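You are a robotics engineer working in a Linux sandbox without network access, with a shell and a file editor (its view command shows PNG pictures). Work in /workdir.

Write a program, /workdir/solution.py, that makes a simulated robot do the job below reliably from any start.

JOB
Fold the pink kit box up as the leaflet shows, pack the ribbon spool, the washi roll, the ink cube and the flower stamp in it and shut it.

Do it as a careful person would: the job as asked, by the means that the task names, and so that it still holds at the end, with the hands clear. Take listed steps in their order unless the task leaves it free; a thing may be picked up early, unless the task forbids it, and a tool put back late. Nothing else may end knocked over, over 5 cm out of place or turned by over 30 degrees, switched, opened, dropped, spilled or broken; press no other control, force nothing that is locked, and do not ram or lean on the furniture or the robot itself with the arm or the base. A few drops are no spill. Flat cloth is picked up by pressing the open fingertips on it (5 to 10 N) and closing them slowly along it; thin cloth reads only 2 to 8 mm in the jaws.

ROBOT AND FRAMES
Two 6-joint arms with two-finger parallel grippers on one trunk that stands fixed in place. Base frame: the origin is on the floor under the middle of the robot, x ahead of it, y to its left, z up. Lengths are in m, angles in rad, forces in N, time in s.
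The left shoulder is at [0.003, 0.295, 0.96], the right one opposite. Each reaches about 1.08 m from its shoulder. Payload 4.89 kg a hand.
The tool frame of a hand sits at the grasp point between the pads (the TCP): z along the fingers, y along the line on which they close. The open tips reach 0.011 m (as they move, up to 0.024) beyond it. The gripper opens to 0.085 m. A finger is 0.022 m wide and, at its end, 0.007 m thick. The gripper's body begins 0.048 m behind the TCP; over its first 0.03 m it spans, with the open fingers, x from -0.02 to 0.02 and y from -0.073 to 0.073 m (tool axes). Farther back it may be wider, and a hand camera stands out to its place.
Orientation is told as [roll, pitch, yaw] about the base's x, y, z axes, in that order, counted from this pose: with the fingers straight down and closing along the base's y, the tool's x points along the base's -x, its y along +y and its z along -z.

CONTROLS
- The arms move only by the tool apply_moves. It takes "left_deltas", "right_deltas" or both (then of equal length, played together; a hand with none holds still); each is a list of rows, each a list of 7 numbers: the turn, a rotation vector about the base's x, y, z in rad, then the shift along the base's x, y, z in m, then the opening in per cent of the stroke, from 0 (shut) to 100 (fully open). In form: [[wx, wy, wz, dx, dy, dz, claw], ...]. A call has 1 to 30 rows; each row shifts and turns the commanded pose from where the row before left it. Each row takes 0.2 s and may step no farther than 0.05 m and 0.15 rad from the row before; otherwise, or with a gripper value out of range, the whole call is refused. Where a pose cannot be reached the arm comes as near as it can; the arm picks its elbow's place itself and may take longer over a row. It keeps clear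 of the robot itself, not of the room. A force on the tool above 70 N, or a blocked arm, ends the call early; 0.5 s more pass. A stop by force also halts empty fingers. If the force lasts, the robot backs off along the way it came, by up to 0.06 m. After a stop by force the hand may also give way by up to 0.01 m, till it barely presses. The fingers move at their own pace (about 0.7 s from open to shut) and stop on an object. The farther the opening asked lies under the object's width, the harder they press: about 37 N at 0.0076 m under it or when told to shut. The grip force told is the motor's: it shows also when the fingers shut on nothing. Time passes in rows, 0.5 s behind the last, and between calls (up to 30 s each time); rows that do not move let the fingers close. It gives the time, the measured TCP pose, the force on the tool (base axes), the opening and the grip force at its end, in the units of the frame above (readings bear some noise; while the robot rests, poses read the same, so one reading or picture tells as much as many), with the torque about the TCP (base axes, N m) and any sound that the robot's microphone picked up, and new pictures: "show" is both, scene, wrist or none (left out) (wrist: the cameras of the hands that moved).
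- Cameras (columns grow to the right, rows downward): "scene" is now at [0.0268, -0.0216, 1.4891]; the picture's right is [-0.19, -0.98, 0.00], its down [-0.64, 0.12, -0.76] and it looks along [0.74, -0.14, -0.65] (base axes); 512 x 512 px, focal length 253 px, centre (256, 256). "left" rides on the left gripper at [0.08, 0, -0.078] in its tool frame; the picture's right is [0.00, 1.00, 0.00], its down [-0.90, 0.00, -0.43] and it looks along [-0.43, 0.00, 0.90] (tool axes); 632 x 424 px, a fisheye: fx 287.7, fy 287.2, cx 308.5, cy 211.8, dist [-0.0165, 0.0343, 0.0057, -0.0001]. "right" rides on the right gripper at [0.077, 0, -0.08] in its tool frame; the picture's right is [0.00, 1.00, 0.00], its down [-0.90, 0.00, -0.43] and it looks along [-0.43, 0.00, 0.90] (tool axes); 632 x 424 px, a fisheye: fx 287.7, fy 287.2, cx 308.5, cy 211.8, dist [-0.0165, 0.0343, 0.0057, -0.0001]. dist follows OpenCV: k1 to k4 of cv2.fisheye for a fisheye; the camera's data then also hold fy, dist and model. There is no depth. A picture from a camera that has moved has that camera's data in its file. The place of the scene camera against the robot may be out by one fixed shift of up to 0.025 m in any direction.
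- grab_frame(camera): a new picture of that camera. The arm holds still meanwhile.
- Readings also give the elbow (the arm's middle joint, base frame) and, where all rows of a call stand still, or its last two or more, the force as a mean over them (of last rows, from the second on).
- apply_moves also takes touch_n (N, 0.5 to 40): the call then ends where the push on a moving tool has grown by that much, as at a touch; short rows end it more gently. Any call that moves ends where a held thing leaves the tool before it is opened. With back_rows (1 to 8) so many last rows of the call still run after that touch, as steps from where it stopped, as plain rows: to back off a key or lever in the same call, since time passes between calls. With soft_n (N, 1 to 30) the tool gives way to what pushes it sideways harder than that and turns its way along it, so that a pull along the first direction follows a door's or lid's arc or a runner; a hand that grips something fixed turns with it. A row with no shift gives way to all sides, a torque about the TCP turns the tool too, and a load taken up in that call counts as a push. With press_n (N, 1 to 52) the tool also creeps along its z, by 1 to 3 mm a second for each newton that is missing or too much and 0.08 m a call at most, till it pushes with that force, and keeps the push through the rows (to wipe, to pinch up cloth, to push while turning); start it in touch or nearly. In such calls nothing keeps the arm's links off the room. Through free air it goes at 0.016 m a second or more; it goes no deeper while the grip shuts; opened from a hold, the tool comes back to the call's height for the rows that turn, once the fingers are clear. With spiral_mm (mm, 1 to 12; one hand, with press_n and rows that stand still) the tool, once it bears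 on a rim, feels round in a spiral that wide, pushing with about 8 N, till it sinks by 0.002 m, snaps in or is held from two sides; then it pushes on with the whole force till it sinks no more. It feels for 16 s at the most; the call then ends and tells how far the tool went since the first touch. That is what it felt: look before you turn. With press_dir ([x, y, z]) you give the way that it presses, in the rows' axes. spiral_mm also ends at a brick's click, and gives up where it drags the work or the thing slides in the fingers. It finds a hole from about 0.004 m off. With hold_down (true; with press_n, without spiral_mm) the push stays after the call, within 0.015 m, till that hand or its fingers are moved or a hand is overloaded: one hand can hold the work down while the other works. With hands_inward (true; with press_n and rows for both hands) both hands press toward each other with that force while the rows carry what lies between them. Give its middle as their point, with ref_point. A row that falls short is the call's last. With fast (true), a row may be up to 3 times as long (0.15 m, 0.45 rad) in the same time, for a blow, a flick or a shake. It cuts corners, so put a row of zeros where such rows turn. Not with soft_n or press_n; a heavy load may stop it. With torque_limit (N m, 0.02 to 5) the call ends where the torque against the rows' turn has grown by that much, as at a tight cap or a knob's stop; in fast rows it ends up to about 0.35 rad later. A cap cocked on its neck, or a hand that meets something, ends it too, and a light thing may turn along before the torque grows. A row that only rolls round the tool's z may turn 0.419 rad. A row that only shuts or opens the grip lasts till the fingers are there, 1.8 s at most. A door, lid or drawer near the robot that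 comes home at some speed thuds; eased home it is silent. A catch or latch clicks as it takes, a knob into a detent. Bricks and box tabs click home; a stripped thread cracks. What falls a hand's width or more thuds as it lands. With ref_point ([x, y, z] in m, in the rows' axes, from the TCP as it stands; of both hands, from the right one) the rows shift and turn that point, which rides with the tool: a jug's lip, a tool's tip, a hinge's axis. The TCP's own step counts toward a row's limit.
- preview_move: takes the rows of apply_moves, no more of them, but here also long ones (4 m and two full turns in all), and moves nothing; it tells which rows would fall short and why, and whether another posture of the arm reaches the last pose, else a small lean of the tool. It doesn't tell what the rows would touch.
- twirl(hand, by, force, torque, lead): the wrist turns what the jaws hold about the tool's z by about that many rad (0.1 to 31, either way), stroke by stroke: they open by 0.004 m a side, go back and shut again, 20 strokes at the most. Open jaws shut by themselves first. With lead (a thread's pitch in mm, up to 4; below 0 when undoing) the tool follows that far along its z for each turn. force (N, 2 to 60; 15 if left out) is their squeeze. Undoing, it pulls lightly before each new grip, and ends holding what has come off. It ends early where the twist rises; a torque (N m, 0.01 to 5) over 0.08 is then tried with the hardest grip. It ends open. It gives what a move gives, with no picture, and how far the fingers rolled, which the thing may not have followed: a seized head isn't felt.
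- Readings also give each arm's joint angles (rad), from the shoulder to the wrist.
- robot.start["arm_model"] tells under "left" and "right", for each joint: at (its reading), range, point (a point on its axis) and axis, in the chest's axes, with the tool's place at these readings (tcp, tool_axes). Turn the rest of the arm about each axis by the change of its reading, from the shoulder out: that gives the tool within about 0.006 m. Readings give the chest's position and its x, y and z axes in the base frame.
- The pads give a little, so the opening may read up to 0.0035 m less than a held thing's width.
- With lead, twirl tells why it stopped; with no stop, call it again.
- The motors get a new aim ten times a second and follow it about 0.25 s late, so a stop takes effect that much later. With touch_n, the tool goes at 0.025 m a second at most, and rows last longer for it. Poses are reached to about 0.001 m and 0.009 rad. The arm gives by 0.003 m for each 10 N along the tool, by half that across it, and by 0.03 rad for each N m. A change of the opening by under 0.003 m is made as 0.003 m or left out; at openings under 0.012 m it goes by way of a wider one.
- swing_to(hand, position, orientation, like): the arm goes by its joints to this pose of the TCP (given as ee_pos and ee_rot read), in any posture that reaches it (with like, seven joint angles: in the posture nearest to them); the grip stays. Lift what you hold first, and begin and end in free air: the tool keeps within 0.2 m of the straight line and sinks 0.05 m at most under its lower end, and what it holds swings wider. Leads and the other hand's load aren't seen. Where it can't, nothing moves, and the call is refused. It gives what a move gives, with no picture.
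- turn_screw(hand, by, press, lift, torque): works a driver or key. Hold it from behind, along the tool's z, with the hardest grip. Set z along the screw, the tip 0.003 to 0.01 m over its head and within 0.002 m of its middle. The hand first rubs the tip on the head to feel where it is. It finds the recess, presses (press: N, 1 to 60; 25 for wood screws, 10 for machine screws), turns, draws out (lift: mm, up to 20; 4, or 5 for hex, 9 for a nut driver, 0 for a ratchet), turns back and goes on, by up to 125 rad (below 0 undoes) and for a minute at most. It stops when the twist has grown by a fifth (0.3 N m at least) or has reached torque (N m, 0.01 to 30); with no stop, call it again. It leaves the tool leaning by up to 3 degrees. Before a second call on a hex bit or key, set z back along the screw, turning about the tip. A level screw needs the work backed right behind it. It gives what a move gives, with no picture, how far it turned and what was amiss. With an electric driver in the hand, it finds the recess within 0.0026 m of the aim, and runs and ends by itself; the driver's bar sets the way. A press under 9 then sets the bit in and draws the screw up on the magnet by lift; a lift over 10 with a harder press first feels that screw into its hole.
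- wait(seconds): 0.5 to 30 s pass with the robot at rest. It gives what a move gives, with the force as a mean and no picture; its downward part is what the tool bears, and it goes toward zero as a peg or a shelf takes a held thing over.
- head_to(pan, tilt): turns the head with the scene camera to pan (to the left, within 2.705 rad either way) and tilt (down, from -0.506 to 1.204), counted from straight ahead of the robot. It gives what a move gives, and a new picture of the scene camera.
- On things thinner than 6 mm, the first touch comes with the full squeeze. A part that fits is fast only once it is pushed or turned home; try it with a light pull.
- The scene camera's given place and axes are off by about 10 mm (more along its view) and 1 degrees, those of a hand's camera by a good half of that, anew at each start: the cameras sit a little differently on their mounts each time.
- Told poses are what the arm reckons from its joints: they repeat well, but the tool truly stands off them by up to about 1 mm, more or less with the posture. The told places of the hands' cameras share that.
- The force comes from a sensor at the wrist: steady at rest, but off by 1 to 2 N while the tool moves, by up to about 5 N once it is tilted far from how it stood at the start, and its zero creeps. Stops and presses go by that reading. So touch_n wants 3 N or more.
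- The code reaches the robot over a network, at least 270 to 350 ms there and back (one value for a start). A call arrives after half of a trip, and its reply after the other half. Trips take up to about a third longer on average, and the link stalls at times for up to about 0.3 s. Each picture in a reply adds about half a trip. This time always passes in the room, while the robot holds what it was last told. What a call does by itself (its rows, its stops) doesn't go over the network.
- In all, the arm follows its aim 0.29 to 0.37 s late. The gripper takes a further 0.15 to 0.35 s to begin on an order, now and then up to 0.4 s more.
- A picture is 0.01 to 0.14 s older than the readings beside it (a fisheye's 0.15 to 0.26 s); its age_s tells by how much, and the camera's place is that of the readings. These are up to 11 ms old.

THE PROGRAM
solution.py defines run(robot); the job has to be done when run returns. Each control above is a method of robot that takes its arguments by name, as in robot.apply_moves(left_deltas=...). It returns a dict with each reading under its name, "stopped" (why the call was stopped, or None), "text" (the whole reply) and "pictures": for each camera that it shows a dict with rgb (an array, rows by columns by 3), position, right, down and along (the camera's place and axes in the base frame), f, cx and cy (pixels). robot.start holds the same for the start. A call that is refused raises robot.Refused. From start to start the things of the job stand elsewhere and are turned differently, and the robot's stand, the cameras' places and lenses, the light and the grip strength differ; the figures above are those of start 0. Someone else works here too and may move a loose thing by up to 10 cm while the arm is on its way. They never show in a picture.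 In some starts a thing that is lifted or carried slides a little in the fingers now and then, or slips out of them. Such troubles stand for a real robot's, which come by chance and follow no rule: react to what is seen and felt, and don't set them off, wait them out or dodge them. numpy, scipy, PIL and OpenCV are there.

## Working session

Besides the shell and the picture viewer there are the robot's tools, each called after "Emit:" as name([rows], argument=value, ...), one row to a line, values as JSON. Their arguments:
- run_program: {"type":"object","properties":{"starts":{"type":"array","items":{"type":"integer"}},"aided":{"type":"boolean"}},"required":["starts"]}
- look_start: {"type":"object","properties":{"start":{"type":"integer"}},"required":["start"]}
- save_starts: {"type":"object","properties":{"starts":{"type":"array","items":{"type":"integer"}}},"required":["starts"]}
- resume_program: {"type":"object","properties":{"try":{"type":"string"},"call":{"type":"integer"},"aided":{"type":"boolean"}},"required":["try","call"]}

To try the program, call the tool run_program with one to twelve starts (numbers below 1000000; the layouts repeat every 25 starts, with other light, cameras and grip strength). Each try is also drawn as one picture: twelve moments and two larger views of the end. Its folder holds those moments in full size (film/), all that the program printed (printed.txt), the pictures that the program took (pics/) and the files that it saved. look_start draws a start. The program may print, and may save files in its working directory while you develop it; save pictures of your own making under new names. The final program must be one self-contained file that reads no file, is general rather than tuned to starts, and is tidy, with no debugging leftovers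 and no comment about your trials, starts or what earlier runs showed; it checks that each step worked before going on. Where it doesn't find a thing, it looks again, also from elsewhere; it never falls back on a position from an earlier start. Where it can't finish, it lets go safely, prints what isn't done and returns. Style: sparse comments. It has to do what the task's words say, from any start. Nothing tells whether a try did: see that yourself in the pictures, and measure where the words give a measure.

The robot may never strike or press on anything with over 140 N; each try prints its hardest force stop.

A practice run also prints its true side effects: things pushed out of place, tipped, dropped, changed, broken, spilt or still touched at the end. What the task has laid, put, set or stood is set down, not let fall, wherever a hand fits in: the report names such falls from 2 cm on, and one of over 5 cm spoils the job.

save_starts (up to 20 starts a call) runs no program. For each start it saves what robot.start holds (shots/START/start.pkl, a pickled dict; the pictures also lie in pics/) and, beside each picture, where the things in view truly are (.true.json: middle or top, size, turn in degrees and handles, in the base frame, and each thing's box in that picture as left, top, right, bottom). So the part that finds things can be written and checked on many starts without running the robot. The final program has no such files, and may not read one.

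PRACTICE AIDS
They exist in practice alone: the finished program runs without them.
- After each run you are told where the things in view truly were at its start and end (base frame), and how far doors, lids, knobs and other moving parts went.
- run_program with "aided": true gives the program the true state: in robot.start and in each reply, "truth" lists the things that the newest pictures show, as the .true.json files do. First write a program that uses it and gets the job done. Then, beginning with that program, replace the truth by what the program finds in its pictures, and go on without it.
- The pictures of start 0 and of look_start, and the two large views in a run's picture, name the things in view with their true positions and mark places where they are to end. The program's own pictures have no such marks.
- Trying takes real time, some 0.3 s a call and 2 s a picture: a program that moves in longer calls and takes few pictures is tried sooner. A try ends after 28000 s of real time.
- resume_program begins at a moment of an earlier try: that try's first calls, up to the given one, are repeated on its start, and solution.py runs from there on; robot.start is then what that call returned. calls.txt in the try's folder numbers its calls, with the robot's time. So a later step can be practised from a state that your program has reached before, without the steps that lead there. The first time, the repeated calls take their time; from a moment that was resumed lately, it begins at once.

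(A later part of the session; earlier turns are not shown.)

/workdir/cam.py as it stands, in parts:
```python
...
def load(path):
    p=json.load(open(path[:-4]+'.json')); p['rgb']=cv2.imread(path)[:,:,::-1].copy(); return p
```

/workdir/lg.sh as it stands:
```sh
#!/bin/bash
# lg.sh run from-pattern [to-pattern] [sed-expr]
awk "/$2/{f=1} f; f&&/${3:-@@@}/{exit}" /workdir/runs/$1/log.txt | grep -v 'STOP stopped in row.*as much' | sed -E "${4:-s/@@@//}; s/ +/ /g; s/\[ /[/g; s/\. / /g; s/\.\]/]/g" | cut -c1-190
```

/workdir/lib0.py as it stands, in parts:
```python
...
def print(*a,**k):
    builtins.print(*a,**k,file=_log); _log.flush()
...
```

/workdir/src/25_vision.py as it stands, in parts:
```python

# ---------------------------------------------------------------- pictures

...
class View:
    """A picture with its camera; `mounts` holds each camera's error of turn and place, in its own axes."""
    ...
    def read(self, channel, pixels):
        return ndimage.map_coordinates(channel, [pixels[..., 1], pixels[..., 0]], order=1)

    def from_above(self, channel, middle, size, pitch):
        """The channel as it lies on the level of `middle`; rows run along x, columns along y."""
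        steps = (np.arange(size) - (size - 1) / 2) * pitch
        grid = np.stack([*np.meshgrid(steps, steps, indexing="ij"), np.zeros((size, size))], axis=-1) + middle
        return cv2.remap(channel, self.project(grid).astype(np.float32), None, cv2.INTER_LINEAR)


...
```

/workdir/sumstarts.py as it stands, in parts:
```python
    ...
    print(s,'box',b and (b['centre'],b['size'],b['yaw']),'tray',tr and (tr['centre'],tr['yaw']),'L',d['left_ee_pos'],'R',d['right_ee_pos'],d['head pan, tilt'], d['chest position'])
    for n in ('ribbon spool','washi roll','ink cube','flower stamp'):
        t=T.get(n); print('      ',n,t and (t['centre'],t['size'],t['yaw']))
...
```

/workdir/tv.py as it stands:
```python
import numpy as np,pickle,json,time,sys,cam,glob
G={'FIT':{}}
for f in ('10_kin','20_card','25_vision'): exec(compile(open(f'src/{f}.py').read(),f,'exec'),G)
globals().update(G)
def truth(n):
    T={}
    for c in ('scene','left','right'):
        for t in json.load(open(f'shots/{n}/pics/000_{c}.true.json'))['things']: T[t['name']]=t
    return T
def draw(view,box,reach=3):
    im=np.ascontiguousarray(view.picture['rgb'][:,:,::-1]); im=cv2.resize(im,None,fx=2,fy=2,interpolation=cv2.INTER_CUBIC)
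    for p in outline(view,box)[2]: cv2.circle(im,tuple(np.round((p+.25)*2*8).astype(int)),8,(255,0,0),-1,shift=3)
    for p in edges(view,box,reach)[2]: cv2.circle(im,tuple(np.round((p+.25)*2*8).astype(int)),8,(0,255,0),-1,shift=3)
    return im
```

View /workdir/v.png

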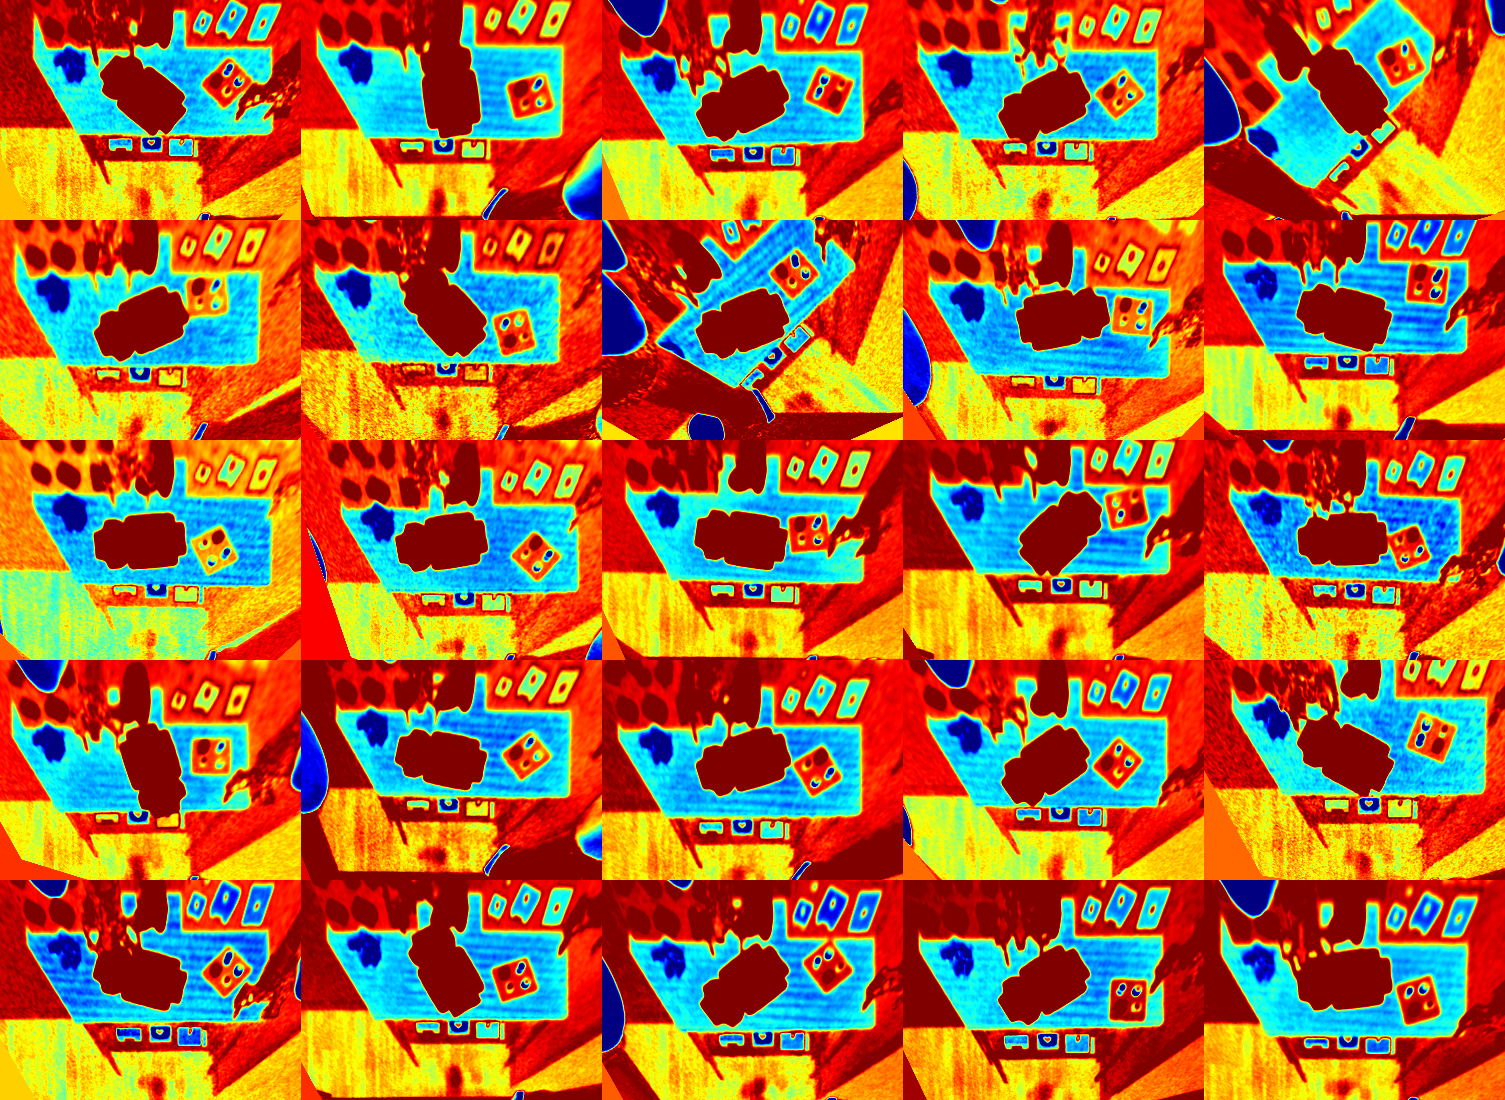

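```bash
cd /workdir && grep -h " touch " runs/02[2]*/log.txt runs/018*/log.txt | grep "^#" | sed -E 's/ +/ /g' | cut -c1-100 | head -50; grep -h " hold " runs/022_start{12,37}/log.txt | sed -E 's/ +/ /g'| cut -c1-90; ./lg.sh 022_start12 "plan" "CHECKPOINT ears" | head -34; grep -n "apply_moves\|wait" runs/022_start12/calls.txt | head -3
```

```text
#4 t15 r touch -0.6 tcp[-108. -30. 22.] e[0. 0. 0.] F[0.2 0.1 0.4] w60 | 
#16 t50 r touch -1.0 tcp[108. -30. 21.] e[0. 0. 0.] F[0.8 0.4 1.4] w60 | 
#61 t204 r touch -0.7 tcp[ -1. -147. 22.] e[0. 0. 0.] F[1. 0.3 1.9] w61 | 
#84 t274 l touch 0.2 tcp[-94. 196. 22.] e[0. 0. 0.] F[-1.2 -0.2 1.6] w60 | 
#96 t308 l touch 0.3 tcp[ 95. 195. 23.] e[0. 0. 0.] F[-1.4 0.4 2. ] w60 | 
#104 t335 l touch 0.6 tcp[ 40. 255. 23.] e[0. 0. 0.] F[ 0.4 -0. 1.8] w60 | 
#4 t15 r touch -1.3 tcp[-108. -31. 21.] e[0. 0. 0.] F[ 0.2 -0.3 -0.1] w60 | 
#14 t49 r touch -1.8 tcp[108. -29. 20.] e[0. 0. 0.] F[ 0.7 -0.6 2. ] w60 | 
#59 t200 r touch -1.4 tcp[ -0. -147. 21.] e[0. 0. 0.] F[-0. -0.4 -0.2] w60 | 
#82 t270 l touch -0.2 tcp[-95. 196. 22.] e[0. 0. 0.] F[0.7 1.1 3.3] w60 | 
#94 t304 l touch -0.3 tcp[ 95. 195. 22.] e[0. 0. 0.] F[-0.9 0.6 2.7] w60 | 
#102 t332 l touch -0.0 tcp[ 40. 255. 22.] e[0. 0. 0.] F[0.8 0.5 2.9] w60 | 
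#4 t15 r touch -0.8 tcp[-107. -30. 21.] e[0. 0. 0.] F[0. 0.7 0.8] w60 | 
#15 t50 r touch -1.2 tcp[107. -30. 21.] e[0. 0. 0.] F[-0.8 0.4 2.2] w60 | 
#59 t199 r touch -1.0 tcp[ -1. -147. 21.] e[0. 0. 0.] F[ 0.7 -0.1 2.1] w60 | 
#82 t269 l touch -1.3 tcp[-95. 196. 21.] e[0. 0. 0.] F[0.8 0.4 3.1] w61 | 
#93 t302 l touch -1.7 tcp[ 95. 196. 21.] e[0. 0. 0.] F[-1.1 -0.7 2.6] w60 | 
#101 t329 l touch -1.3 tcp[ 39. 255. 21.] e[0. 0. 0.] F[ 0.2 -0.3 1.5] w60 | 
#4 t15 r touch -0.3 tcp[-108. -30. 22.] e[0. 0. 0.] F[0.5 0.6 0.1] w60 | 
#17 t51 r touch -0.5 tcp[108. -29. 22.] e[0. 0. 0.] F[ 0.6 -0.2 1.6] w60 | 
#62 t200 r touch -0.3 tcp[ 0. -146. 22.] e[0. 0. 0.] F[1.4 0.3 2.1] w60 | 
#85 t265 l touch -0.7 tcp[-95. 195. 22.] e[0. 0. 0.] F[ 1.1 -0. 1.5] w61 | 
#97 t298 l touch -0.7 tcp[ 95. 195. 22.] e[0. 0. 0.] F[-1. 0.7 2.3] w60 | 
#105 t325 l touch -0.6 tcp[ 40. 255. 22.] e[0. 0. 0.] F[0.3 0.7 1.9] w60 | 
#4 t14 r touch -0.2 tcp[-108. -31. 22.] e[0. 0. 0.] F[-0.5 -0.5 0.1] w60 | 
#16 t49 r touch -0.9 tcp[108. -30. 21.] e[0. 0. 0.] F[ 0.3 -0.4 1.6] w60 | 
#63 t196 r touch 1.3 tcp[ -0. -147. 24.] e[0. 0. 0.] F[1.2 0.2 1.4] w61 | 
#89 t259 l touch -0.1 tcp[-94. 195. 22.] e[0. 0. 0.] F[ 0.4 -0. -0.2] w60 | 
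#4 t15 r touch -0.7 tcp[-108. -30. 22.] e[0. 0. 0.] F[ 0.3 0.3 -0.1] w60 | 
#15 t50 r touch -0.8 tcp[107. -30. 21.] e[0. 0. 0.] F[0.5 0.5 1. ] w60 | 
#61 t206 r touch -0.4 tcp[ 0. -147. 22.] e[0. 0. 0.] F[0.5 0.2 1.3] w60 | 
#84 t264 l touch 0.6 tcp[-94. 195. 23.] e[0. 0. 0.] F[-1.3 0.8 1.4] w60 | 
#96 t298 l touch 0.7 tcp[ 95. 195. 23.] e[0. 0. 0.] F[-0.5 0.1 2.2] w60 | 
#105 t324 l touch 0.5 tcp[ 40. 254. 23.] e[0. 0. 0.] F[0.4 0.1 1.1] w60 | 
#4 t15 r touch -0.1 tcp[-108. -30. 22.] e[0. 0. 0.] F[-0.6 0. 0.4] w60 | 
#15 t50 r touch -0.0 tcp[108. -30. 22.] e[0. 0. 0.] F[-0.7 0.5 1.8] w60 | 
#60 t201 r touch 0.1 tcp[ 0. -147. 22.] e[0. 0. 0.] F[-1. 0.9 1.6] w60 | 
#83 t258 l touch -0.0 tcp[-95. 195. 22.] e[0. 0. 0.] F[-1.7 -0.5 -0.7] w60 | 
#94 t290 l touch -0.7 tcp[ 96. 195. 22.] e[0. 0. 0.] F[0.6 0.5 1.5] w60 | 
#102 t316 l touch -0.8 tcp[ 40. 255. 21.] e[0. 0. 0.] F[ 0.6 -0. 1.3] w60 | 
#4 t14 r touch -1.3 tcp[-108. -31. 21.] e[0. 0. 0.] F[ 0.3 -0.9 0.1] w60 | 
#15 t52 r touch -1.9 tcp[108. -30. 20.] e[0. 0. 0.] F[-0.7 -0.3 1.5] w60 | 
#62 t207 r touch -1.4 tcp[ 1. -147. 21.] e[0. 0. 0.] F[ 0.7 -0.5 2. ] w60 | 
#86 t265 l touch -0.2 tcp[-95. 195. 22.] e[0. 0. 0.] F[-0. 0.2 3.7] w60 | 
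#97 t297 l touch -0.0 tcp[ 96. 195. 22.] e[0. 0. 0.] F[0.8 0.8 2.5] w60 | 
#106 t324 l touch -0.0 tcp[ 40. 256. 22.] e[0. 0. 0.] F[0.2 0.5 2.4] w60 | 
#4 t15 r touch -0.8 tcp[-107. -30. 21.] e[0. 0. 0.] F[0.3 0.6 0.9] w60 | 
#15 t52 r touch -1.2 tcp[108. -30. 21.] e[0. 0. 0.] F[-0.6 0.4 2.1] w60 | 
#60 t205 r touch -0.8 tcp[ 0. -148. 21.] e[0. 0. 0.] F[0.6 0.3 2.6] w60 | 
#86 t269 l touch -1.2 tcp[-96. 195. 21.] e[0. 0. 0.] F[-0.9 0.4 1.9] w60 | 
#2 t7 l hold tcp[ 4. 59. 28.] e[0. 0. 0.] F[ 0.8 -4.5 28.5] w0 | 
#14 t44 l hold tcp[-1. 63. 26.] e[0. 0. 0.] F[ 3.8 -5.2 26.4] w0 | 
#28 t84 l hold tcp[ -1. 106. 28.] e[0. 0. 0.] F[ 1.2 -4.6 27.6] w0 | 
#43 t142 r hold tcp[ 2. -141. 28.] e[0. 0. 0.] F[-0.4 -0.2 29.3] w0 | 
#59 t199 l hold tcp[-3. 29. 28.] e[0. 0. 0.] F[ 3.1 -3.8 27.4] w0 | 
#82 t267 r hold tcp[ 29. 125. 28.] e[0. 0. 0.] F[-2.6 3.5 28.9] w0 | 
#94 t302 r hold tcp[-32. 125. 28.] e[0. 0. 0.] F[-2.4 5. 27.4] w0 | 
#115 t365 r hold tcp[-1. -6. 28.] e[0. 0. 0.] F[ 0.4 3.3 29.2] w0 | 
#123 t393 r hold tcp[ -3. -68. 76.] e[0. 0. 0.] F[-1.6 2.5 27.8] w0 | 
#2 t7 l hold tcp[ 4. 59. 27.] e[0. 0. 0.] F[ 0.2 -2.4 27.6] w0 | 
#12 t42 l hold tcp[-1. 62. 26.] e[0. 0. 0.] F[ 0.6 -1.7 26.9] w0 | 
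#26 t81 l hold tcp[ -1. 106. 28.] e[0. 0. 0.] F[ 2. -3.2 27.8] w0 | 
#41 t139 r hold tcp[ 2. -140. 27.] e[0. 0. 0.] F[ 1.7 -0.3 28.2] w0 | 
#57 t195 l hold tcp[-3. 30. 28.] e[0. 0. 0.] F[ 2.2 -1.9 28.6] w0 | 
#80 t264 r hold tcp[ 28. 125. 27.] e[0. 0. 0.] F[-0.2 2.1 28.1] w0 | 
#92 t298 r hold tcp[-31. 125. 27.] e[0. 0. 0.] F[-0.7 1.5 29.4] w0 | 
#112 t360 r hold tcp[-1. -6. 27.] e[0. 0. 0.] F[-1.6 1.3 28.1] w0 | 
#120 t389 r hold tcp[ 0. -68. 76.] e[0. 0. 0.] F[-0.3 0.6 27.8] w0 | 
plan right (array([-81.6, -30 , 0 ]), 1) 0.0084 (0, 50, 2.8) (array([5., 58., 30]), np.float64(0.91), array([0.49, 0.63]))
#2 t7 l hold tcp[4 59 28] e[0 0 0] F[0.8 -4.5 28.5] w0 | 
#4 t15 r touch -0.6 tcp[-108 -30 22] e[0 0 0] F[0.2 0.1 0.4] w60 | 
#5 t16 r in tcp[-99 -30 21] e[-2.5 0.4 0.2] F[-8.2 -0.6 1.5] w61 | 
#6 t18 r in tcp[-99 -30 21] e[-3.6 0.4 0.1] F[-9.2 -0.6 2.5] w62 | 
#7 t19 r in tcp[-97 -30 21] e[-3.7 0 0.1] F[-10.9 -1 0.8] w62 | 
#8 t24 r arc tcp[-73 -29 62] e[-2 0.6 2.3] F[-9 -3.2 6.5] w62 | 
#9 t27 r over tcp[-29 -29 43] e[0.3 1 3.5] F[-2 -0.4 6.7] w61 | 
#10 t35 r waited tcp[-29 -29 43] e[0.4 1 3.2] F[-1.7 0.1 6.4] w61 | 
#11 t37 r free tcp[-75 -30 84] e[0.5 0.3 -0.1] F[0 0.5 -0.3] w60 | 
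plan right (array([81.6, -30 , 0 ]), -1) 0.0058 (0, 50, 2.8) (array([-0., 62., 28]), np.float64(0.73), array([0.11, 0.79]))
#14 t44 l hold tcp[-1 63 26] e[0 0 0] F[3.8 -5.2 26.4] w0 | 
#16 t50 r touch -1.0 tcp[108 -30 21] e[0 0 0] F[0.8 0.4 1.4] w60 | 
#17 t52 r in tcp[100 -31 22] e[3.5 -0.9 1.5] F[9.7 -0.9 -0.2] w61 | 
#18 t54 r in tcp[99 -31 22] e[4.1 -1.3 1 ] F[11 -1.3 0.5] w62 | 
#19 t55 r in tcp[99 -31 22] e[4.7 -1.4 0.9] F[10.1 -2.2 0.5] w61 | 
#20 t56 r in tcp[98 -32 22] e[4.7 -1.6 1.5] F[13 -2.9 0.5] w62 | 
#21 t62 r arc tcp[74 -31 62] e[3.7 -1.1 2.8] F[7.1 -3.8 3.7] w61 | 
#22 t64 r over tcp[32 -30 43] e[2.6 -0.3 4.1] F[4.8 -0.9 7 ] w62 | 
#23 t72 r waited tcp[31 -30 42] e[2.1 -0.1 3.1] F[4 -1.2 6.3] w62 | 
#24 t75 r free tcp[76 -30 84] e[0.9 0.4 -0.2] F[0 -0.3 -1.2] w60 | 
plan right 4.71238898038469 0.0117 (0, 100, 2.8) (array([0., 105., 30]), np.float64(0.72), array([0.09, 0.54]))
#28 t84 l hold tcp[-1 106 28] e[0 0 0] F[1.2 -4.6 27.6] w0 | 
#30 t93 r fork tcp[-82 -101 48] e[-0 0.5 -0.1] F[-0.6 0.1 -0.5] w6 | 
#31 t97 r ear90 tcp[-43 -62 48] e[0.5 0.4 -0.4] F[-0.7 -1 0.1] w6 | 
#32 t100 r peak tcp[-63 -29 48] e[0.5 0.5 -0 ] F[0.5 -0.5 -0.7] w7 | 
#34 t110 r free tcp[-43 -64 99] e[0.3 0.3 0.1] F[0.3 0.4 -1 ] w22 | 
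plan right 1.5707963267948966 0.02 (0, 100, 2.8) None
#36 t117 r fork tcp[82 -102 48] e[0.6 -0.4 0.1] F[1.4 0.9 -0.9] w4 | 
#37 t121 r ear90 tcp[44 -63 48] e[0.7 -0.2 -0.4] F[-0.2 -1.1 0.2] w5 | 
#38 t124 r peak tcp[63 -30 48] e[-0.3 -0.1 -0.3] F[-0.3 1.8 -1.3] w6 | 
#40 t134 r free tcp[43 -65 99] e[-0.3 -0.6 -0.2] F[0.2 0.3 -0.2] w22 | 
plan left 1.5707963267948966 0.0117 (0, -140, 2.8) (array([3., -140., 31]), np.float64(-0.16), array([-0.3 , 0.05]))
#43 t142 r hold tcp[2 -141 28] e[0 0 0] F[-0.4 -0.2 29.3] w0 | 
1:1 4.7 s apply_moves
2:2 7.4 s apply_moves
3:3 11.3 s apply_moves
```

```bash
cd /workdir && cat > /tmp/t.py <<'E'
exec(open('tv.py').read())
tiles=[]
for n in range(25):
    s=pickle.load(open(f'shots/{n}/start.pkl','rb')); T=truth(n)
    m={k:np.zeros(6) for k in MOUNT_PLAY}
    g=[T[k]['centre'] for k in ('ribbon spool','washi roll','ink cube','flower stamp') if k in T]
    mid=np.r_[np.mean(g,0)[:2],0.762]
    best=None
    for c in ('right','left'):
        v=View(c,s['pictures'][c],m)
        d=np.linalg.norm(v.eye-mid)
        if best is None or d<best[0]: best=(d,v)
    v=best[1]
    im=v.from_above(np.asarray(v.picture['rgb']),mid,240,0.0009)[:,:,::-1].copy()
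    cv2.putText(im,'%d %s %.2f'%(n,v.name[0],best[0]),(3,14),0,0.5,(0,255,255),1)
    tiles.append(im)
    if n<25: print(n,[(T[k]['centre'][:2],T[k].get('yaw')) for k in ('ribbon spool','washi roll','ink cube','flower stamp') if k in T])
cv2.imwrite('v.png',np.vstack([np.hstack(tiles[i*5:i*5+5]) for i in range(5)]))
print({k:T[k] for k in ('ribbon spool','washi roll','ink cube','flower stamp')})
E
python3 /tmp/t.py
```

```text
0 [([0.92, -0.47], -133.0), ([0.866, -0.523], -133.0), ([0.86, -0.409], -138.0), ([0.807, -0.46], -138.0)]
1 [([0.8, -0.561], -162.0), ([0.726, -0.581], -162.0), ([0.777, -0.478], -167.0), ([0.706, -0.498], -167.0)]
2 [([0.836, -0.37], -23.0), ([0.905, -0.402], -23.0), ([0.799, -0.447], -28.0), ([0.866, -0.479], -28.0)]
3 [([0.883, -0.41], -138.0), ([0.824, -0.458], -138.0), ([0.828, -0.343], -143.0), ([0.771, -0.39], -143.0)]
4 [([0.984, 0.021], -150.0), ([0.916, -0.013], -150.0), ([0.945, 0.098], -156.0), ([0.879, 0.064], -156.0)]
5 [([0.919, -0.426], -173.0), ([0.843, -0.433], -173.0), ([0.911, -0.34], -178.0), ([0.838, -0.347], -178.0)]
6 [([0.739, -0.364], -72.0), ([0.759, -0.437], -72.0), ([0.656, -0.387], -77.0), ([0.676, -0.458], -77.0)]
7 [([0.925, 0.182], -136.0), ([0.868, 0.131], -136.0), ([0.867, 0.246], -141.0), ([0.812, 0.197], -141.0)]
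8 [([0.89, -0.495], 177.0), ([0.814, -0.487], 177.0), ([0.899, -0.409], 171.0), ([0.826, -0.402], 171.0)]
9 [([0.916, -0.493], 177.0), ([0.841, -0.486], 177.0), ([0.925, -0.407], 172.0), ([0.851, -0.4], 172.0)]
10 [([0.708, -0.409], 121.0), ([0.672, -0.342], 121.0), ([0.784, -0.368], 116.0), ([0.749, -0.303], 116.0)]
11 [([0.731, -0.533], 139.0), ([0.676, -0.481], 139.0), ([0.79, -0.471], 134.0), ([0.737, -0.42], 134.0)]
12 [([0.84, -0.351], -171.0), ([0.764, -0.359], -171.0), ([0.83, -0.266], -176.0), ([0.757, -0.274], -176.0)]
13 [([0.881, -0.339], 15.0), ([0.955, -0.323], 15.0), ([0.899, -0.423], 10.0), ([0.972, -0.408], 10.0)]
14 [([0.747, -0.372], 115.0), ([0.718, -0.302], 115.0), ([0.826, -0.339], 110.0), ([0.798, -0.27], 110.0)]
15 [([0.863, -0.494], -179.0), ([0.787, -0.491], -179.0), ([0.866, -0.408], 176.0), ([0.792, -0.405], 176.0)]
16 [([0.822, -0.528], -139.0), ([0.763, -0.575], -139.0), ([0.769, -0.461], -144.0), ([0.711, -0.507], -144.0)]
17 [([0.753, -0.528], 123.0), ([0.715, -0.463], 123.0), ([0.828, -0.485], 118.0), ([0.79, -0.421], 118.0)]
18 [([0.873, -0.342], -129.0), ([0.823, -0.399], -129.0), ([0.809, -0.285], -134.0), ([0.76, -0.34], -134.0)]
19 [([0.847, -0.28], -20.0), ([0.917, -0.309], -20.0), ([0.814, -0.359], -25.0), ([0.883, -0.388], -25.0)]
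20 [([0.902, -0.388], -133.0), ([0.847, -0.441], -133.0), ([0.842, -0.326], -139.0), ([0.789, -0.377], -139.0)]
21 [([0.802, -0.352], -159.0), ([0.73, -0.377], -159.0), ([0.774, -0.271], -164.0), ([0.704, -0.295], -164.0)]
22 [([0.868, -0.304], -51.0), ([0.913, -0.364], -51.0), ([0.799, -0.355], -56.0), ([0.843, -0.415], -56.0)]
23 [([0.777, -0.431], -91.0), ([0.772, -0.507], -91.0), ([0.691, -0.426], -96.0), ([0.687, -0.5], -96.0)]
24 [([0.756, -0.358], -70.0), ([0.778, -0.431], -70.0), ([0.674, -0.383], -76.0), ([0.696, -0.454], -76.0)]
{'ribbon spool': {'name': 'ribbon spool', 'centre': [0.756, -0.358, 0.754], 'size': [0.042, 0.042, 0.02], 'yaw': -70.0, 'tilt': 0, 'foot_top_z': [0.744, 0.764], 'box': [353, 342, 380, 366]}, 'washi roll': {'name': 'washi roll', 'centre': [0.778, -0.431, 0.752], 'size': [0.042, 0.042, 0.016], 'yaw': -70.0, 'tilt': 0, 'foot_top_z': [0.744, 0.76], 'box': [312, 351, 337, 372]}, 'ink cube': {'name': 'ink cube', 'centre': [0.674, -0.383, 0.754], 'size': [0.034, 0.034, 0.02], 'yaw': -76.0, 'tilt': 0, 'foot_top_z': [0.744, 0.764], 'box': [344, 312, 371, 338]}, 'flower stamp': {'name': 'flower stamp', 'centre': [0.696, -0.454, 0.754], 'size': [0.042, 0.03, 0.02], 'yaw': -76.0, 'tilt': 0, 'foot_top_z': [0.744, 0.764], 'box': [296, 323, 327, 347]}}
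```

View /workdir/v.png

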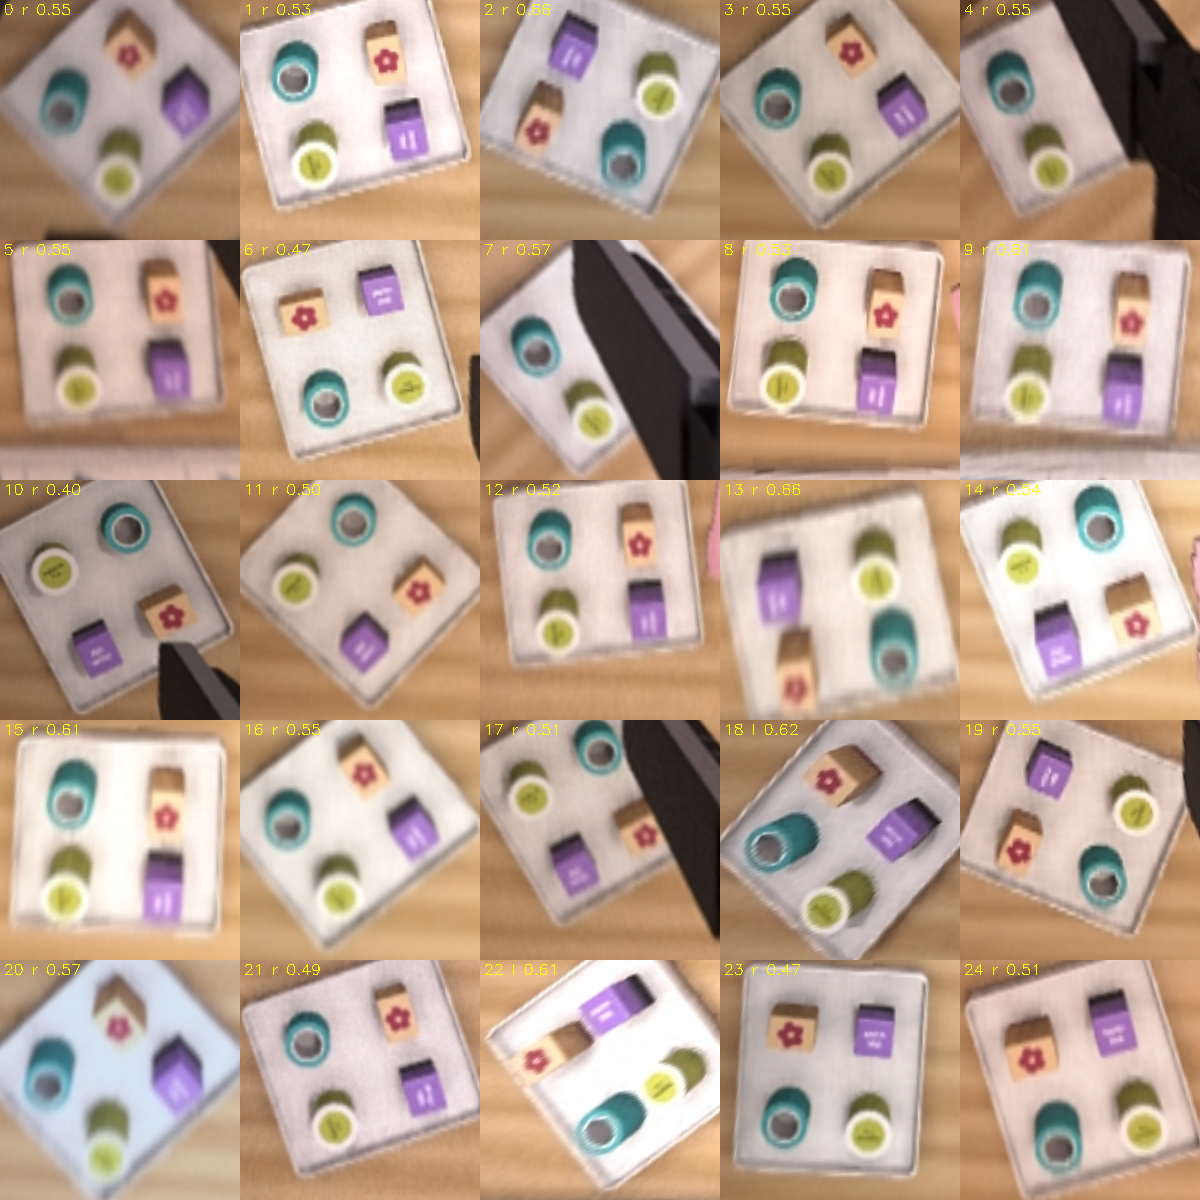

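```bash
cd /workdir && ls && wc -l src/*.py && cat src/10_kin.py src/20_card.py
```

```text
all_scene.png
cam.py
ex
fake.py
geom.py
lg.sh
lib0.py
mk.sh
mont.py
pics
runs
shots
solution.py
src
start0
sumstarts.py
t1.py
tv.py
v.png
v2.png
  135 src/10_kin.py
  127 src/20_card.py
  182 src/25_vision.py
  133 src/30_motion.py
  347 src/40_job.py
   52 src/90_dev.py
  976 total
import functools
import itertools
import math
import re

import cv2
import numpy as np
from scipy import ndimage
from scipy.optimize import least_squares
from scipy.spatial.distance import cdist
from scipy.spatial.transform import Rotation

X, Y, Z = np.eye(3)
MM = 0.001
HANDS = ("left", "right")
OTHER = {"left": "right", "right": "left"}
DOWN = np.diag([-1.0, 1.0, -1.0])
rad = np.radians


def unit(v):
    v = np.asarray(v, float)
    return v / np.linalg.norm(v)


def turn(axis, angle):
    return cv2.Rodrigues(np.asarray(axis, float) * angle)[0]


def wrap(angle):
    return (angle + np.pi) % (2 * np.pi) - np.pi


def heading(angle):
    return np.array([math.cos(angle), math.sin(angle), 0.0])


def attitude(yaw, lean=(0.0, 0.0)):
    """Tool axes: fingers down, turned by yaw, then the wrist leant along the vector `lean` (rad)."""
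    return turn([-lean[1], lean[0], 0.0], 1.0) @ turn(Z, yaw) @ DOWN


def yaw_and_lean(axes):
    up = -axes[:, 2]
    size = np.hypot(up[0], up[1])
    lean = up[:2] / max(size, 1e-9) * np.arctan2(size, up[2])
    level = turn([lean[1], -lean[0], 0.0], 1.0) @ axes
    return np.arctan2(-level[0, 1], level[1, 1]), lean


# ---------------------------------------------------------------- arm and hand model

JOINT_LOW = rad([-170, -95, 2, -66, 10, -175])
JOINT_HIGH = rad([170, 112, 164, 273, 170, 175])
SHOULDER = np.array([0.06, 0.42, 0.96])
UPPER_ARM, FOREARM, SIDE_STEP, WRIST_STEP, HAND_LENGTH = 0.425, 0.392, 0.134, 0.1, 0.242
# Balls along the five links: first and last share of the link, how many, radius.
LINKS = [(0, 1.15, 4, 0.065), (0, 1, 9, 0.05), (-0.2, 1, 5, 0.045), (-0.25, 1, 5, 0.045), (-0.15, 1, 8, 0.041)]
LINK_MIX = np.array([np.eye(6)[i] * (1 - s) + np.eye(6)[i + 1] * s
                     for i, (a, b, n, _) in enumerate(LINKS) for s in np.linspace(a, b, n)])
LINK_RADII = np.array([radius for _, _, n, radius in LINKS for _ in range(n)])


def arm_posture(hand, point, axes):
    """Joint angles, spare reach and the links' landmarks for a tool pose; None if out of reach."""
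    mirror = np.array([1.0, 1.0 if hand == "left" else -1.0, 1.0])
    tool_x, tool_z = axes[:, 0] * mirror, axes[:, 2] * mirror
    wrist = point * mirror - HAND_LENGTH * tool_z - SHOULDER
    radius = math.hypot(wrist[0], wrist[1])
    if radius < 0.25:
        return None
    q1 = -math.atan2(wrist[1], wrist[0]) - math.asin(SIDE_STEP / radius)
    ahead, across = heading(-q1), heading(np.pi / 2 - q1)
    pitch = math.atan2(-tool_z @ ahead, -tool_z[2])
    step = ahead * math.cos(pitch) - Z * math.sin(pitch)
    knuckle = wrist - WRIST_STEP * step
    u, v = knuckle @ ahead, knuckle[2]
    spare = UPPER_ARM + FOREARM - math.hypot(u, v)
    if spare <= 0:
        return None
    q3 = math.acos(max((u * u + v * v - UPPER_ARM**2 - FOREARM**2) / (2 * UPPER_ARM * FOREARM), -1))
    q2 = math.atan2(u, v) - math.atan2(FOREARM * math.sin(q3), UPPER_ARM + FOREARM * math.cos(q3))
    q5 = math.acos(min(max(-tool_z @ across, -1), 1))
    q6 = math.atan2(-axes[:, 1] * mirror @ step * mirror[1], -step @ tool_x)
    elbow = UPPER_ARM * (ahead * math.sin(q2) + Z * math.cos(q2))
    marks = np.array([elbow - 0.19 * across, elbow, knuckle + SIDE_STEP * across, knuckle, wrist,
                      wrist + 0.16 * tool_z])
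    return np.array([q1, q2, q3, q2 + q3 - pitch, q5, q6]), spare, (marks + SHOULDER) * mirror


def finger_joint(width):
    y = 37.0 - (85.4 - width) / 2
    return 13.2 + y, np.sqrt(57.5**2 - y * y) - 77.5


def tip_depth(width):
    """How far (mm) the fingertips lie beyond the tool point at this opening (mm)."""
    return finger_joint(width)[1] + 44.5


@functools.lru_cache(maxsize=None)
def hand_balls(width):
    """The gripper and its camera as balls (centre, radius) in the tool frame."""
    y, z = finger_joint(width)
    shut = 1 - width / 85.0
    crank = np.array([62.0 - 6.5 * shut**2, -87.6 + 23.8 * shut])
    bars = [((width / 2 + 4, z + 40.5), (width / 2 + 4, z + 11), 7, 4, 6),
            ((width / 2 + 8, z + 35), (y + 14, z), 4, 6, 5), ((y + 18, z - 6.5), crank, 6, 7, 5),
            ((y, z), (13.2, -77.5), 12, 7, 5), (crank, (30.6, -83.5), 6, 7, 3)]
    balls = [(sx * x, sy * b, c, r) for a, e, x, r, n in bars for b, c in np.linspace(a, e, n)
             for sx in (-1, 1) for sy in (-1, 1)]
    balls += [(0, 0, -68, 22), (78, 0, -84, 21), (52, 0, -90, 14), (-44, 0, -84, 17)]
    return np.array(balls) * MM


def body_balls(hand, point, axes, width):
    posture = arm_posture(hand, point, axes)
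    if posture is None:
        return None
    own = hand_balls(round(width))
    balls = np.empty((len(LINK_MIX) + len(own), 4))
    balls[:, :3] = np.vstack([LINK_MIX @ posture[2], own[:, :3] @ axes.T + point])
    balls[:, 3] = np.concatenate([LINK_RADII, own[:, 3]])
    return balls


def gap(a, b, beyond=0.03):
    """The least distance between two sets of balls, or `beyond` if it is larger."""
    for _ in range(2):
        low, high = (b[:, :3] - b[:, 3:]).min(0) - beyond, (b[:, :3] + b[:, 3:]).max(0) + beyond
        a, b = b, a[((a[:, :3] + a[:, 3:] > low) & (a[:, :3] - a[:, 3:] < high)).all(1)]
        if not len(b):
            return beyond
    return min(beyond, (cdist(a[:, :3], b[:, :3]) - a[:, 3:] - b[:, 3]).min())


# ---------------------------------------------------------------- the kit box (mm; x to a side, y to the lid)

CARD = 2.8
HALF = CARD / 2
WALL = 48.2


def both(half):
    return half + [(-x, y) for x, y in reversed(half)]


def flipped(side, outline):
    return [(side * x, y) for x, y in outline]


# name: (parent, a point of its crease, the way it lies out from the crease, flat outline)
PANELS = {
    "base": (None, (0, 0), Y, both([(81.6, -66.6), (81.6, 66.6)])),
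    "front": ("base", (0, -66.6), -Y, both([(83, -114.9), (83, -66.6)])),
    "top": ("front", (0, -114.9), -Y, both([(78, -121.6), (78, -114.9)])),
    "inner": ("top", (0, -121.6), -Y, both([(76, -169), (76, -121.6)])),
    "back": ("base", (0, 66.6), Y, both([(82.5, 66.6), (82.5, 114.7)])),
    "lid": ("back", (0, 114.7), Y, both([(77, 114.7), (77, 237.6)])),
    "flap": ("lid", (0, 237.6), Y, both([(72, 237.6), (61, 277)])),
}
for _s in (-1, 1):
    PANELS["side", _s] = ("base", (81.6 * _s, 0), X * _s,
                          flipped(_s, [(81.6, -63.4), (129.8, -63.4), (129.8, 63.4), (81.6, 63.4)]))
    PANELS["front ear", _s] = (("side", _s), (0, -63.4), -Y,
                               flipped(_s, [(84, -63.4), (84, -121.4), (115, -121.4), (129, -107), (129, -63.4)]))
    PANELS["back ear", _s] = (("side", _s), (0, 63.4), Y,
                              flipped(_s, [(84, 63.4), (84, 117), (115, 117), (129, 103), (129, 63.4)]))
    PANELS["wing", _s] = ("lid", (77 * _s, 0), X * _s,
                          flipped(_s, [(77, 120), (95, 128), (110, 148), (117, 167), (117, 217), (77, 230)]))


def panel_frames(folds):
    """Rotation and shift that take each panel from the flat blank to its folded place."""
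    frames = {"base": (np.eye(3), np.zeros(3))}
    for name, (parent, (x, y), out, _) in list(PANELS.items())[1:]:
        crease = np.array([x, y, HALF])
        fold = turn(np.cross(out, Z), rad(folds.get(name, 0.0)))
        rotation, shift = frames[parent]
        frames[name] = rotation @ fold, rotation @ (crease - fold @ crease) + shift
    return frames


def panel_grid(outline, pitch=9.0):
    corners = np.array(outline, np.float32)
    low, high = corners.min(0), corners.max(0)
    xs, ys = (np.linspace(a, b, int((b - a) / pitch) + 2) for a, b in zip(low, high))
    return np.array([(x, y, HALF) for x in xs for y in ys
                     if cv2.pointPolygonTest(corners, (float(x), float(y)), True) > -2])


GRIDS = {name: panel_grid(panel[3]) for name, panel in PANELS.items()}


def panel_sides(outline):
    """The outline's sides: first corner, last corner and outward normal of each."""
    first = np.array(outline, float)
    last = np.roll(first, -1, axis=0)
    normals = (last - first)[:, ::-1] * [1, -1] / np.linalg.norm(last - first, axis=1)[:, None]
    return first, last, normals * np.sign(np.sum(normals * (first - first.mean(0)), axis=1))[:, None]


def panel_rim(outline, pitch=5.0):
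    return np.array([(*(a + (b - a) * s / length), *normal) for a, b, normal in zip(*panel_sides(outline))
                     for length in [np.linalg.norm(b - a)] for s in np.arange(3, length - 2.5, pitch)])


SIDES = {name: panel_sides(panel[3]) for name, panel in PANELS.items()}
RIMS = {name: panel_rim(panel[3]) for name, panel in PANELS.items()}


class Box:
    """Where the box stands and how far (degrees) each crease is believed to be folded."""

    def __init__(self, place, yaw, folds=()):
        self.place, self.yaw, self.folds = np.array(place, float), float(yaw), dict(folds)
        self.axes = turn(Z, self.yaw)

    def folded(self, changes):
        return Box(self.place, self.yaw, {**self.folds, **changes})

    def way(self, step):
        return np.asarray(step, float) @ self.axes.T * MM

    def world(self, points):
        return self.way(points) + self.place

    def local(self, points):
        return (np.asarray(points) - self.place) @ self.axes / MM

    def apart(self, other):
        """By how much (mm) the two places differ at the base's corners."""
        corners = [(x, y, 0) for x, y in PANELS["base"][3]]
        return np.linalg.norm((self.world(corners) - other.world(corners))[:, :2], axis=1).max() / MM

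    def pose(self, point, yaw, lean=(0, 0), width=0.0, finger=0):
        """Tool pose with the tip of one finger (finger = -1, 1) or the middle of both at a point of the box."""
        axes = self.axes @ attitude(yaw, lean)
        tip = np.array([0, finger * width / 2, tip_depth(width)]) * MM
        return self.world(point) - axes @ tip, axes, width

    def points(self, names=PANELS):
        frames = panel_frames(self.folds)
        return np.vstack([GRIDS[name] @ frames[name][0].T + frames[name][1] for name in names])

    def balls(self):
        """The panels that stand off the table, as small balls."""
        points = self.points()
        points = np.vstack([points[points[:, 2] > 6], [0, 0, -1000]])
        return np.c_[self.world(points), np.full(len(points), 2 * MM)]

    def hides(self, eye, rays, margin=0.0):
        """Which rays from the eye meet the card."""
        met = np.zeros(len(rays), bool)
        for name, (rotation, shift) in panel_frames(self.folds).items():
            start, ways = (self.local(eye) - shift) @ rotation, rays @ self.axes @ rotation
            for level in (0.0, CARD):
                far = (level - start[2]) / np.where(abs(ways[:, 2]) < 1e-9, 1e-9, ways[:, 2])
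                first, _, normals = SIDES[name]
                out = (start[:2] + far[:, None] * ways[:, :2]) @ normals.T - np.sum(first * normals, axis=1)
                met |= (far > 0) & (out.max(1) < margin)
        return met
```

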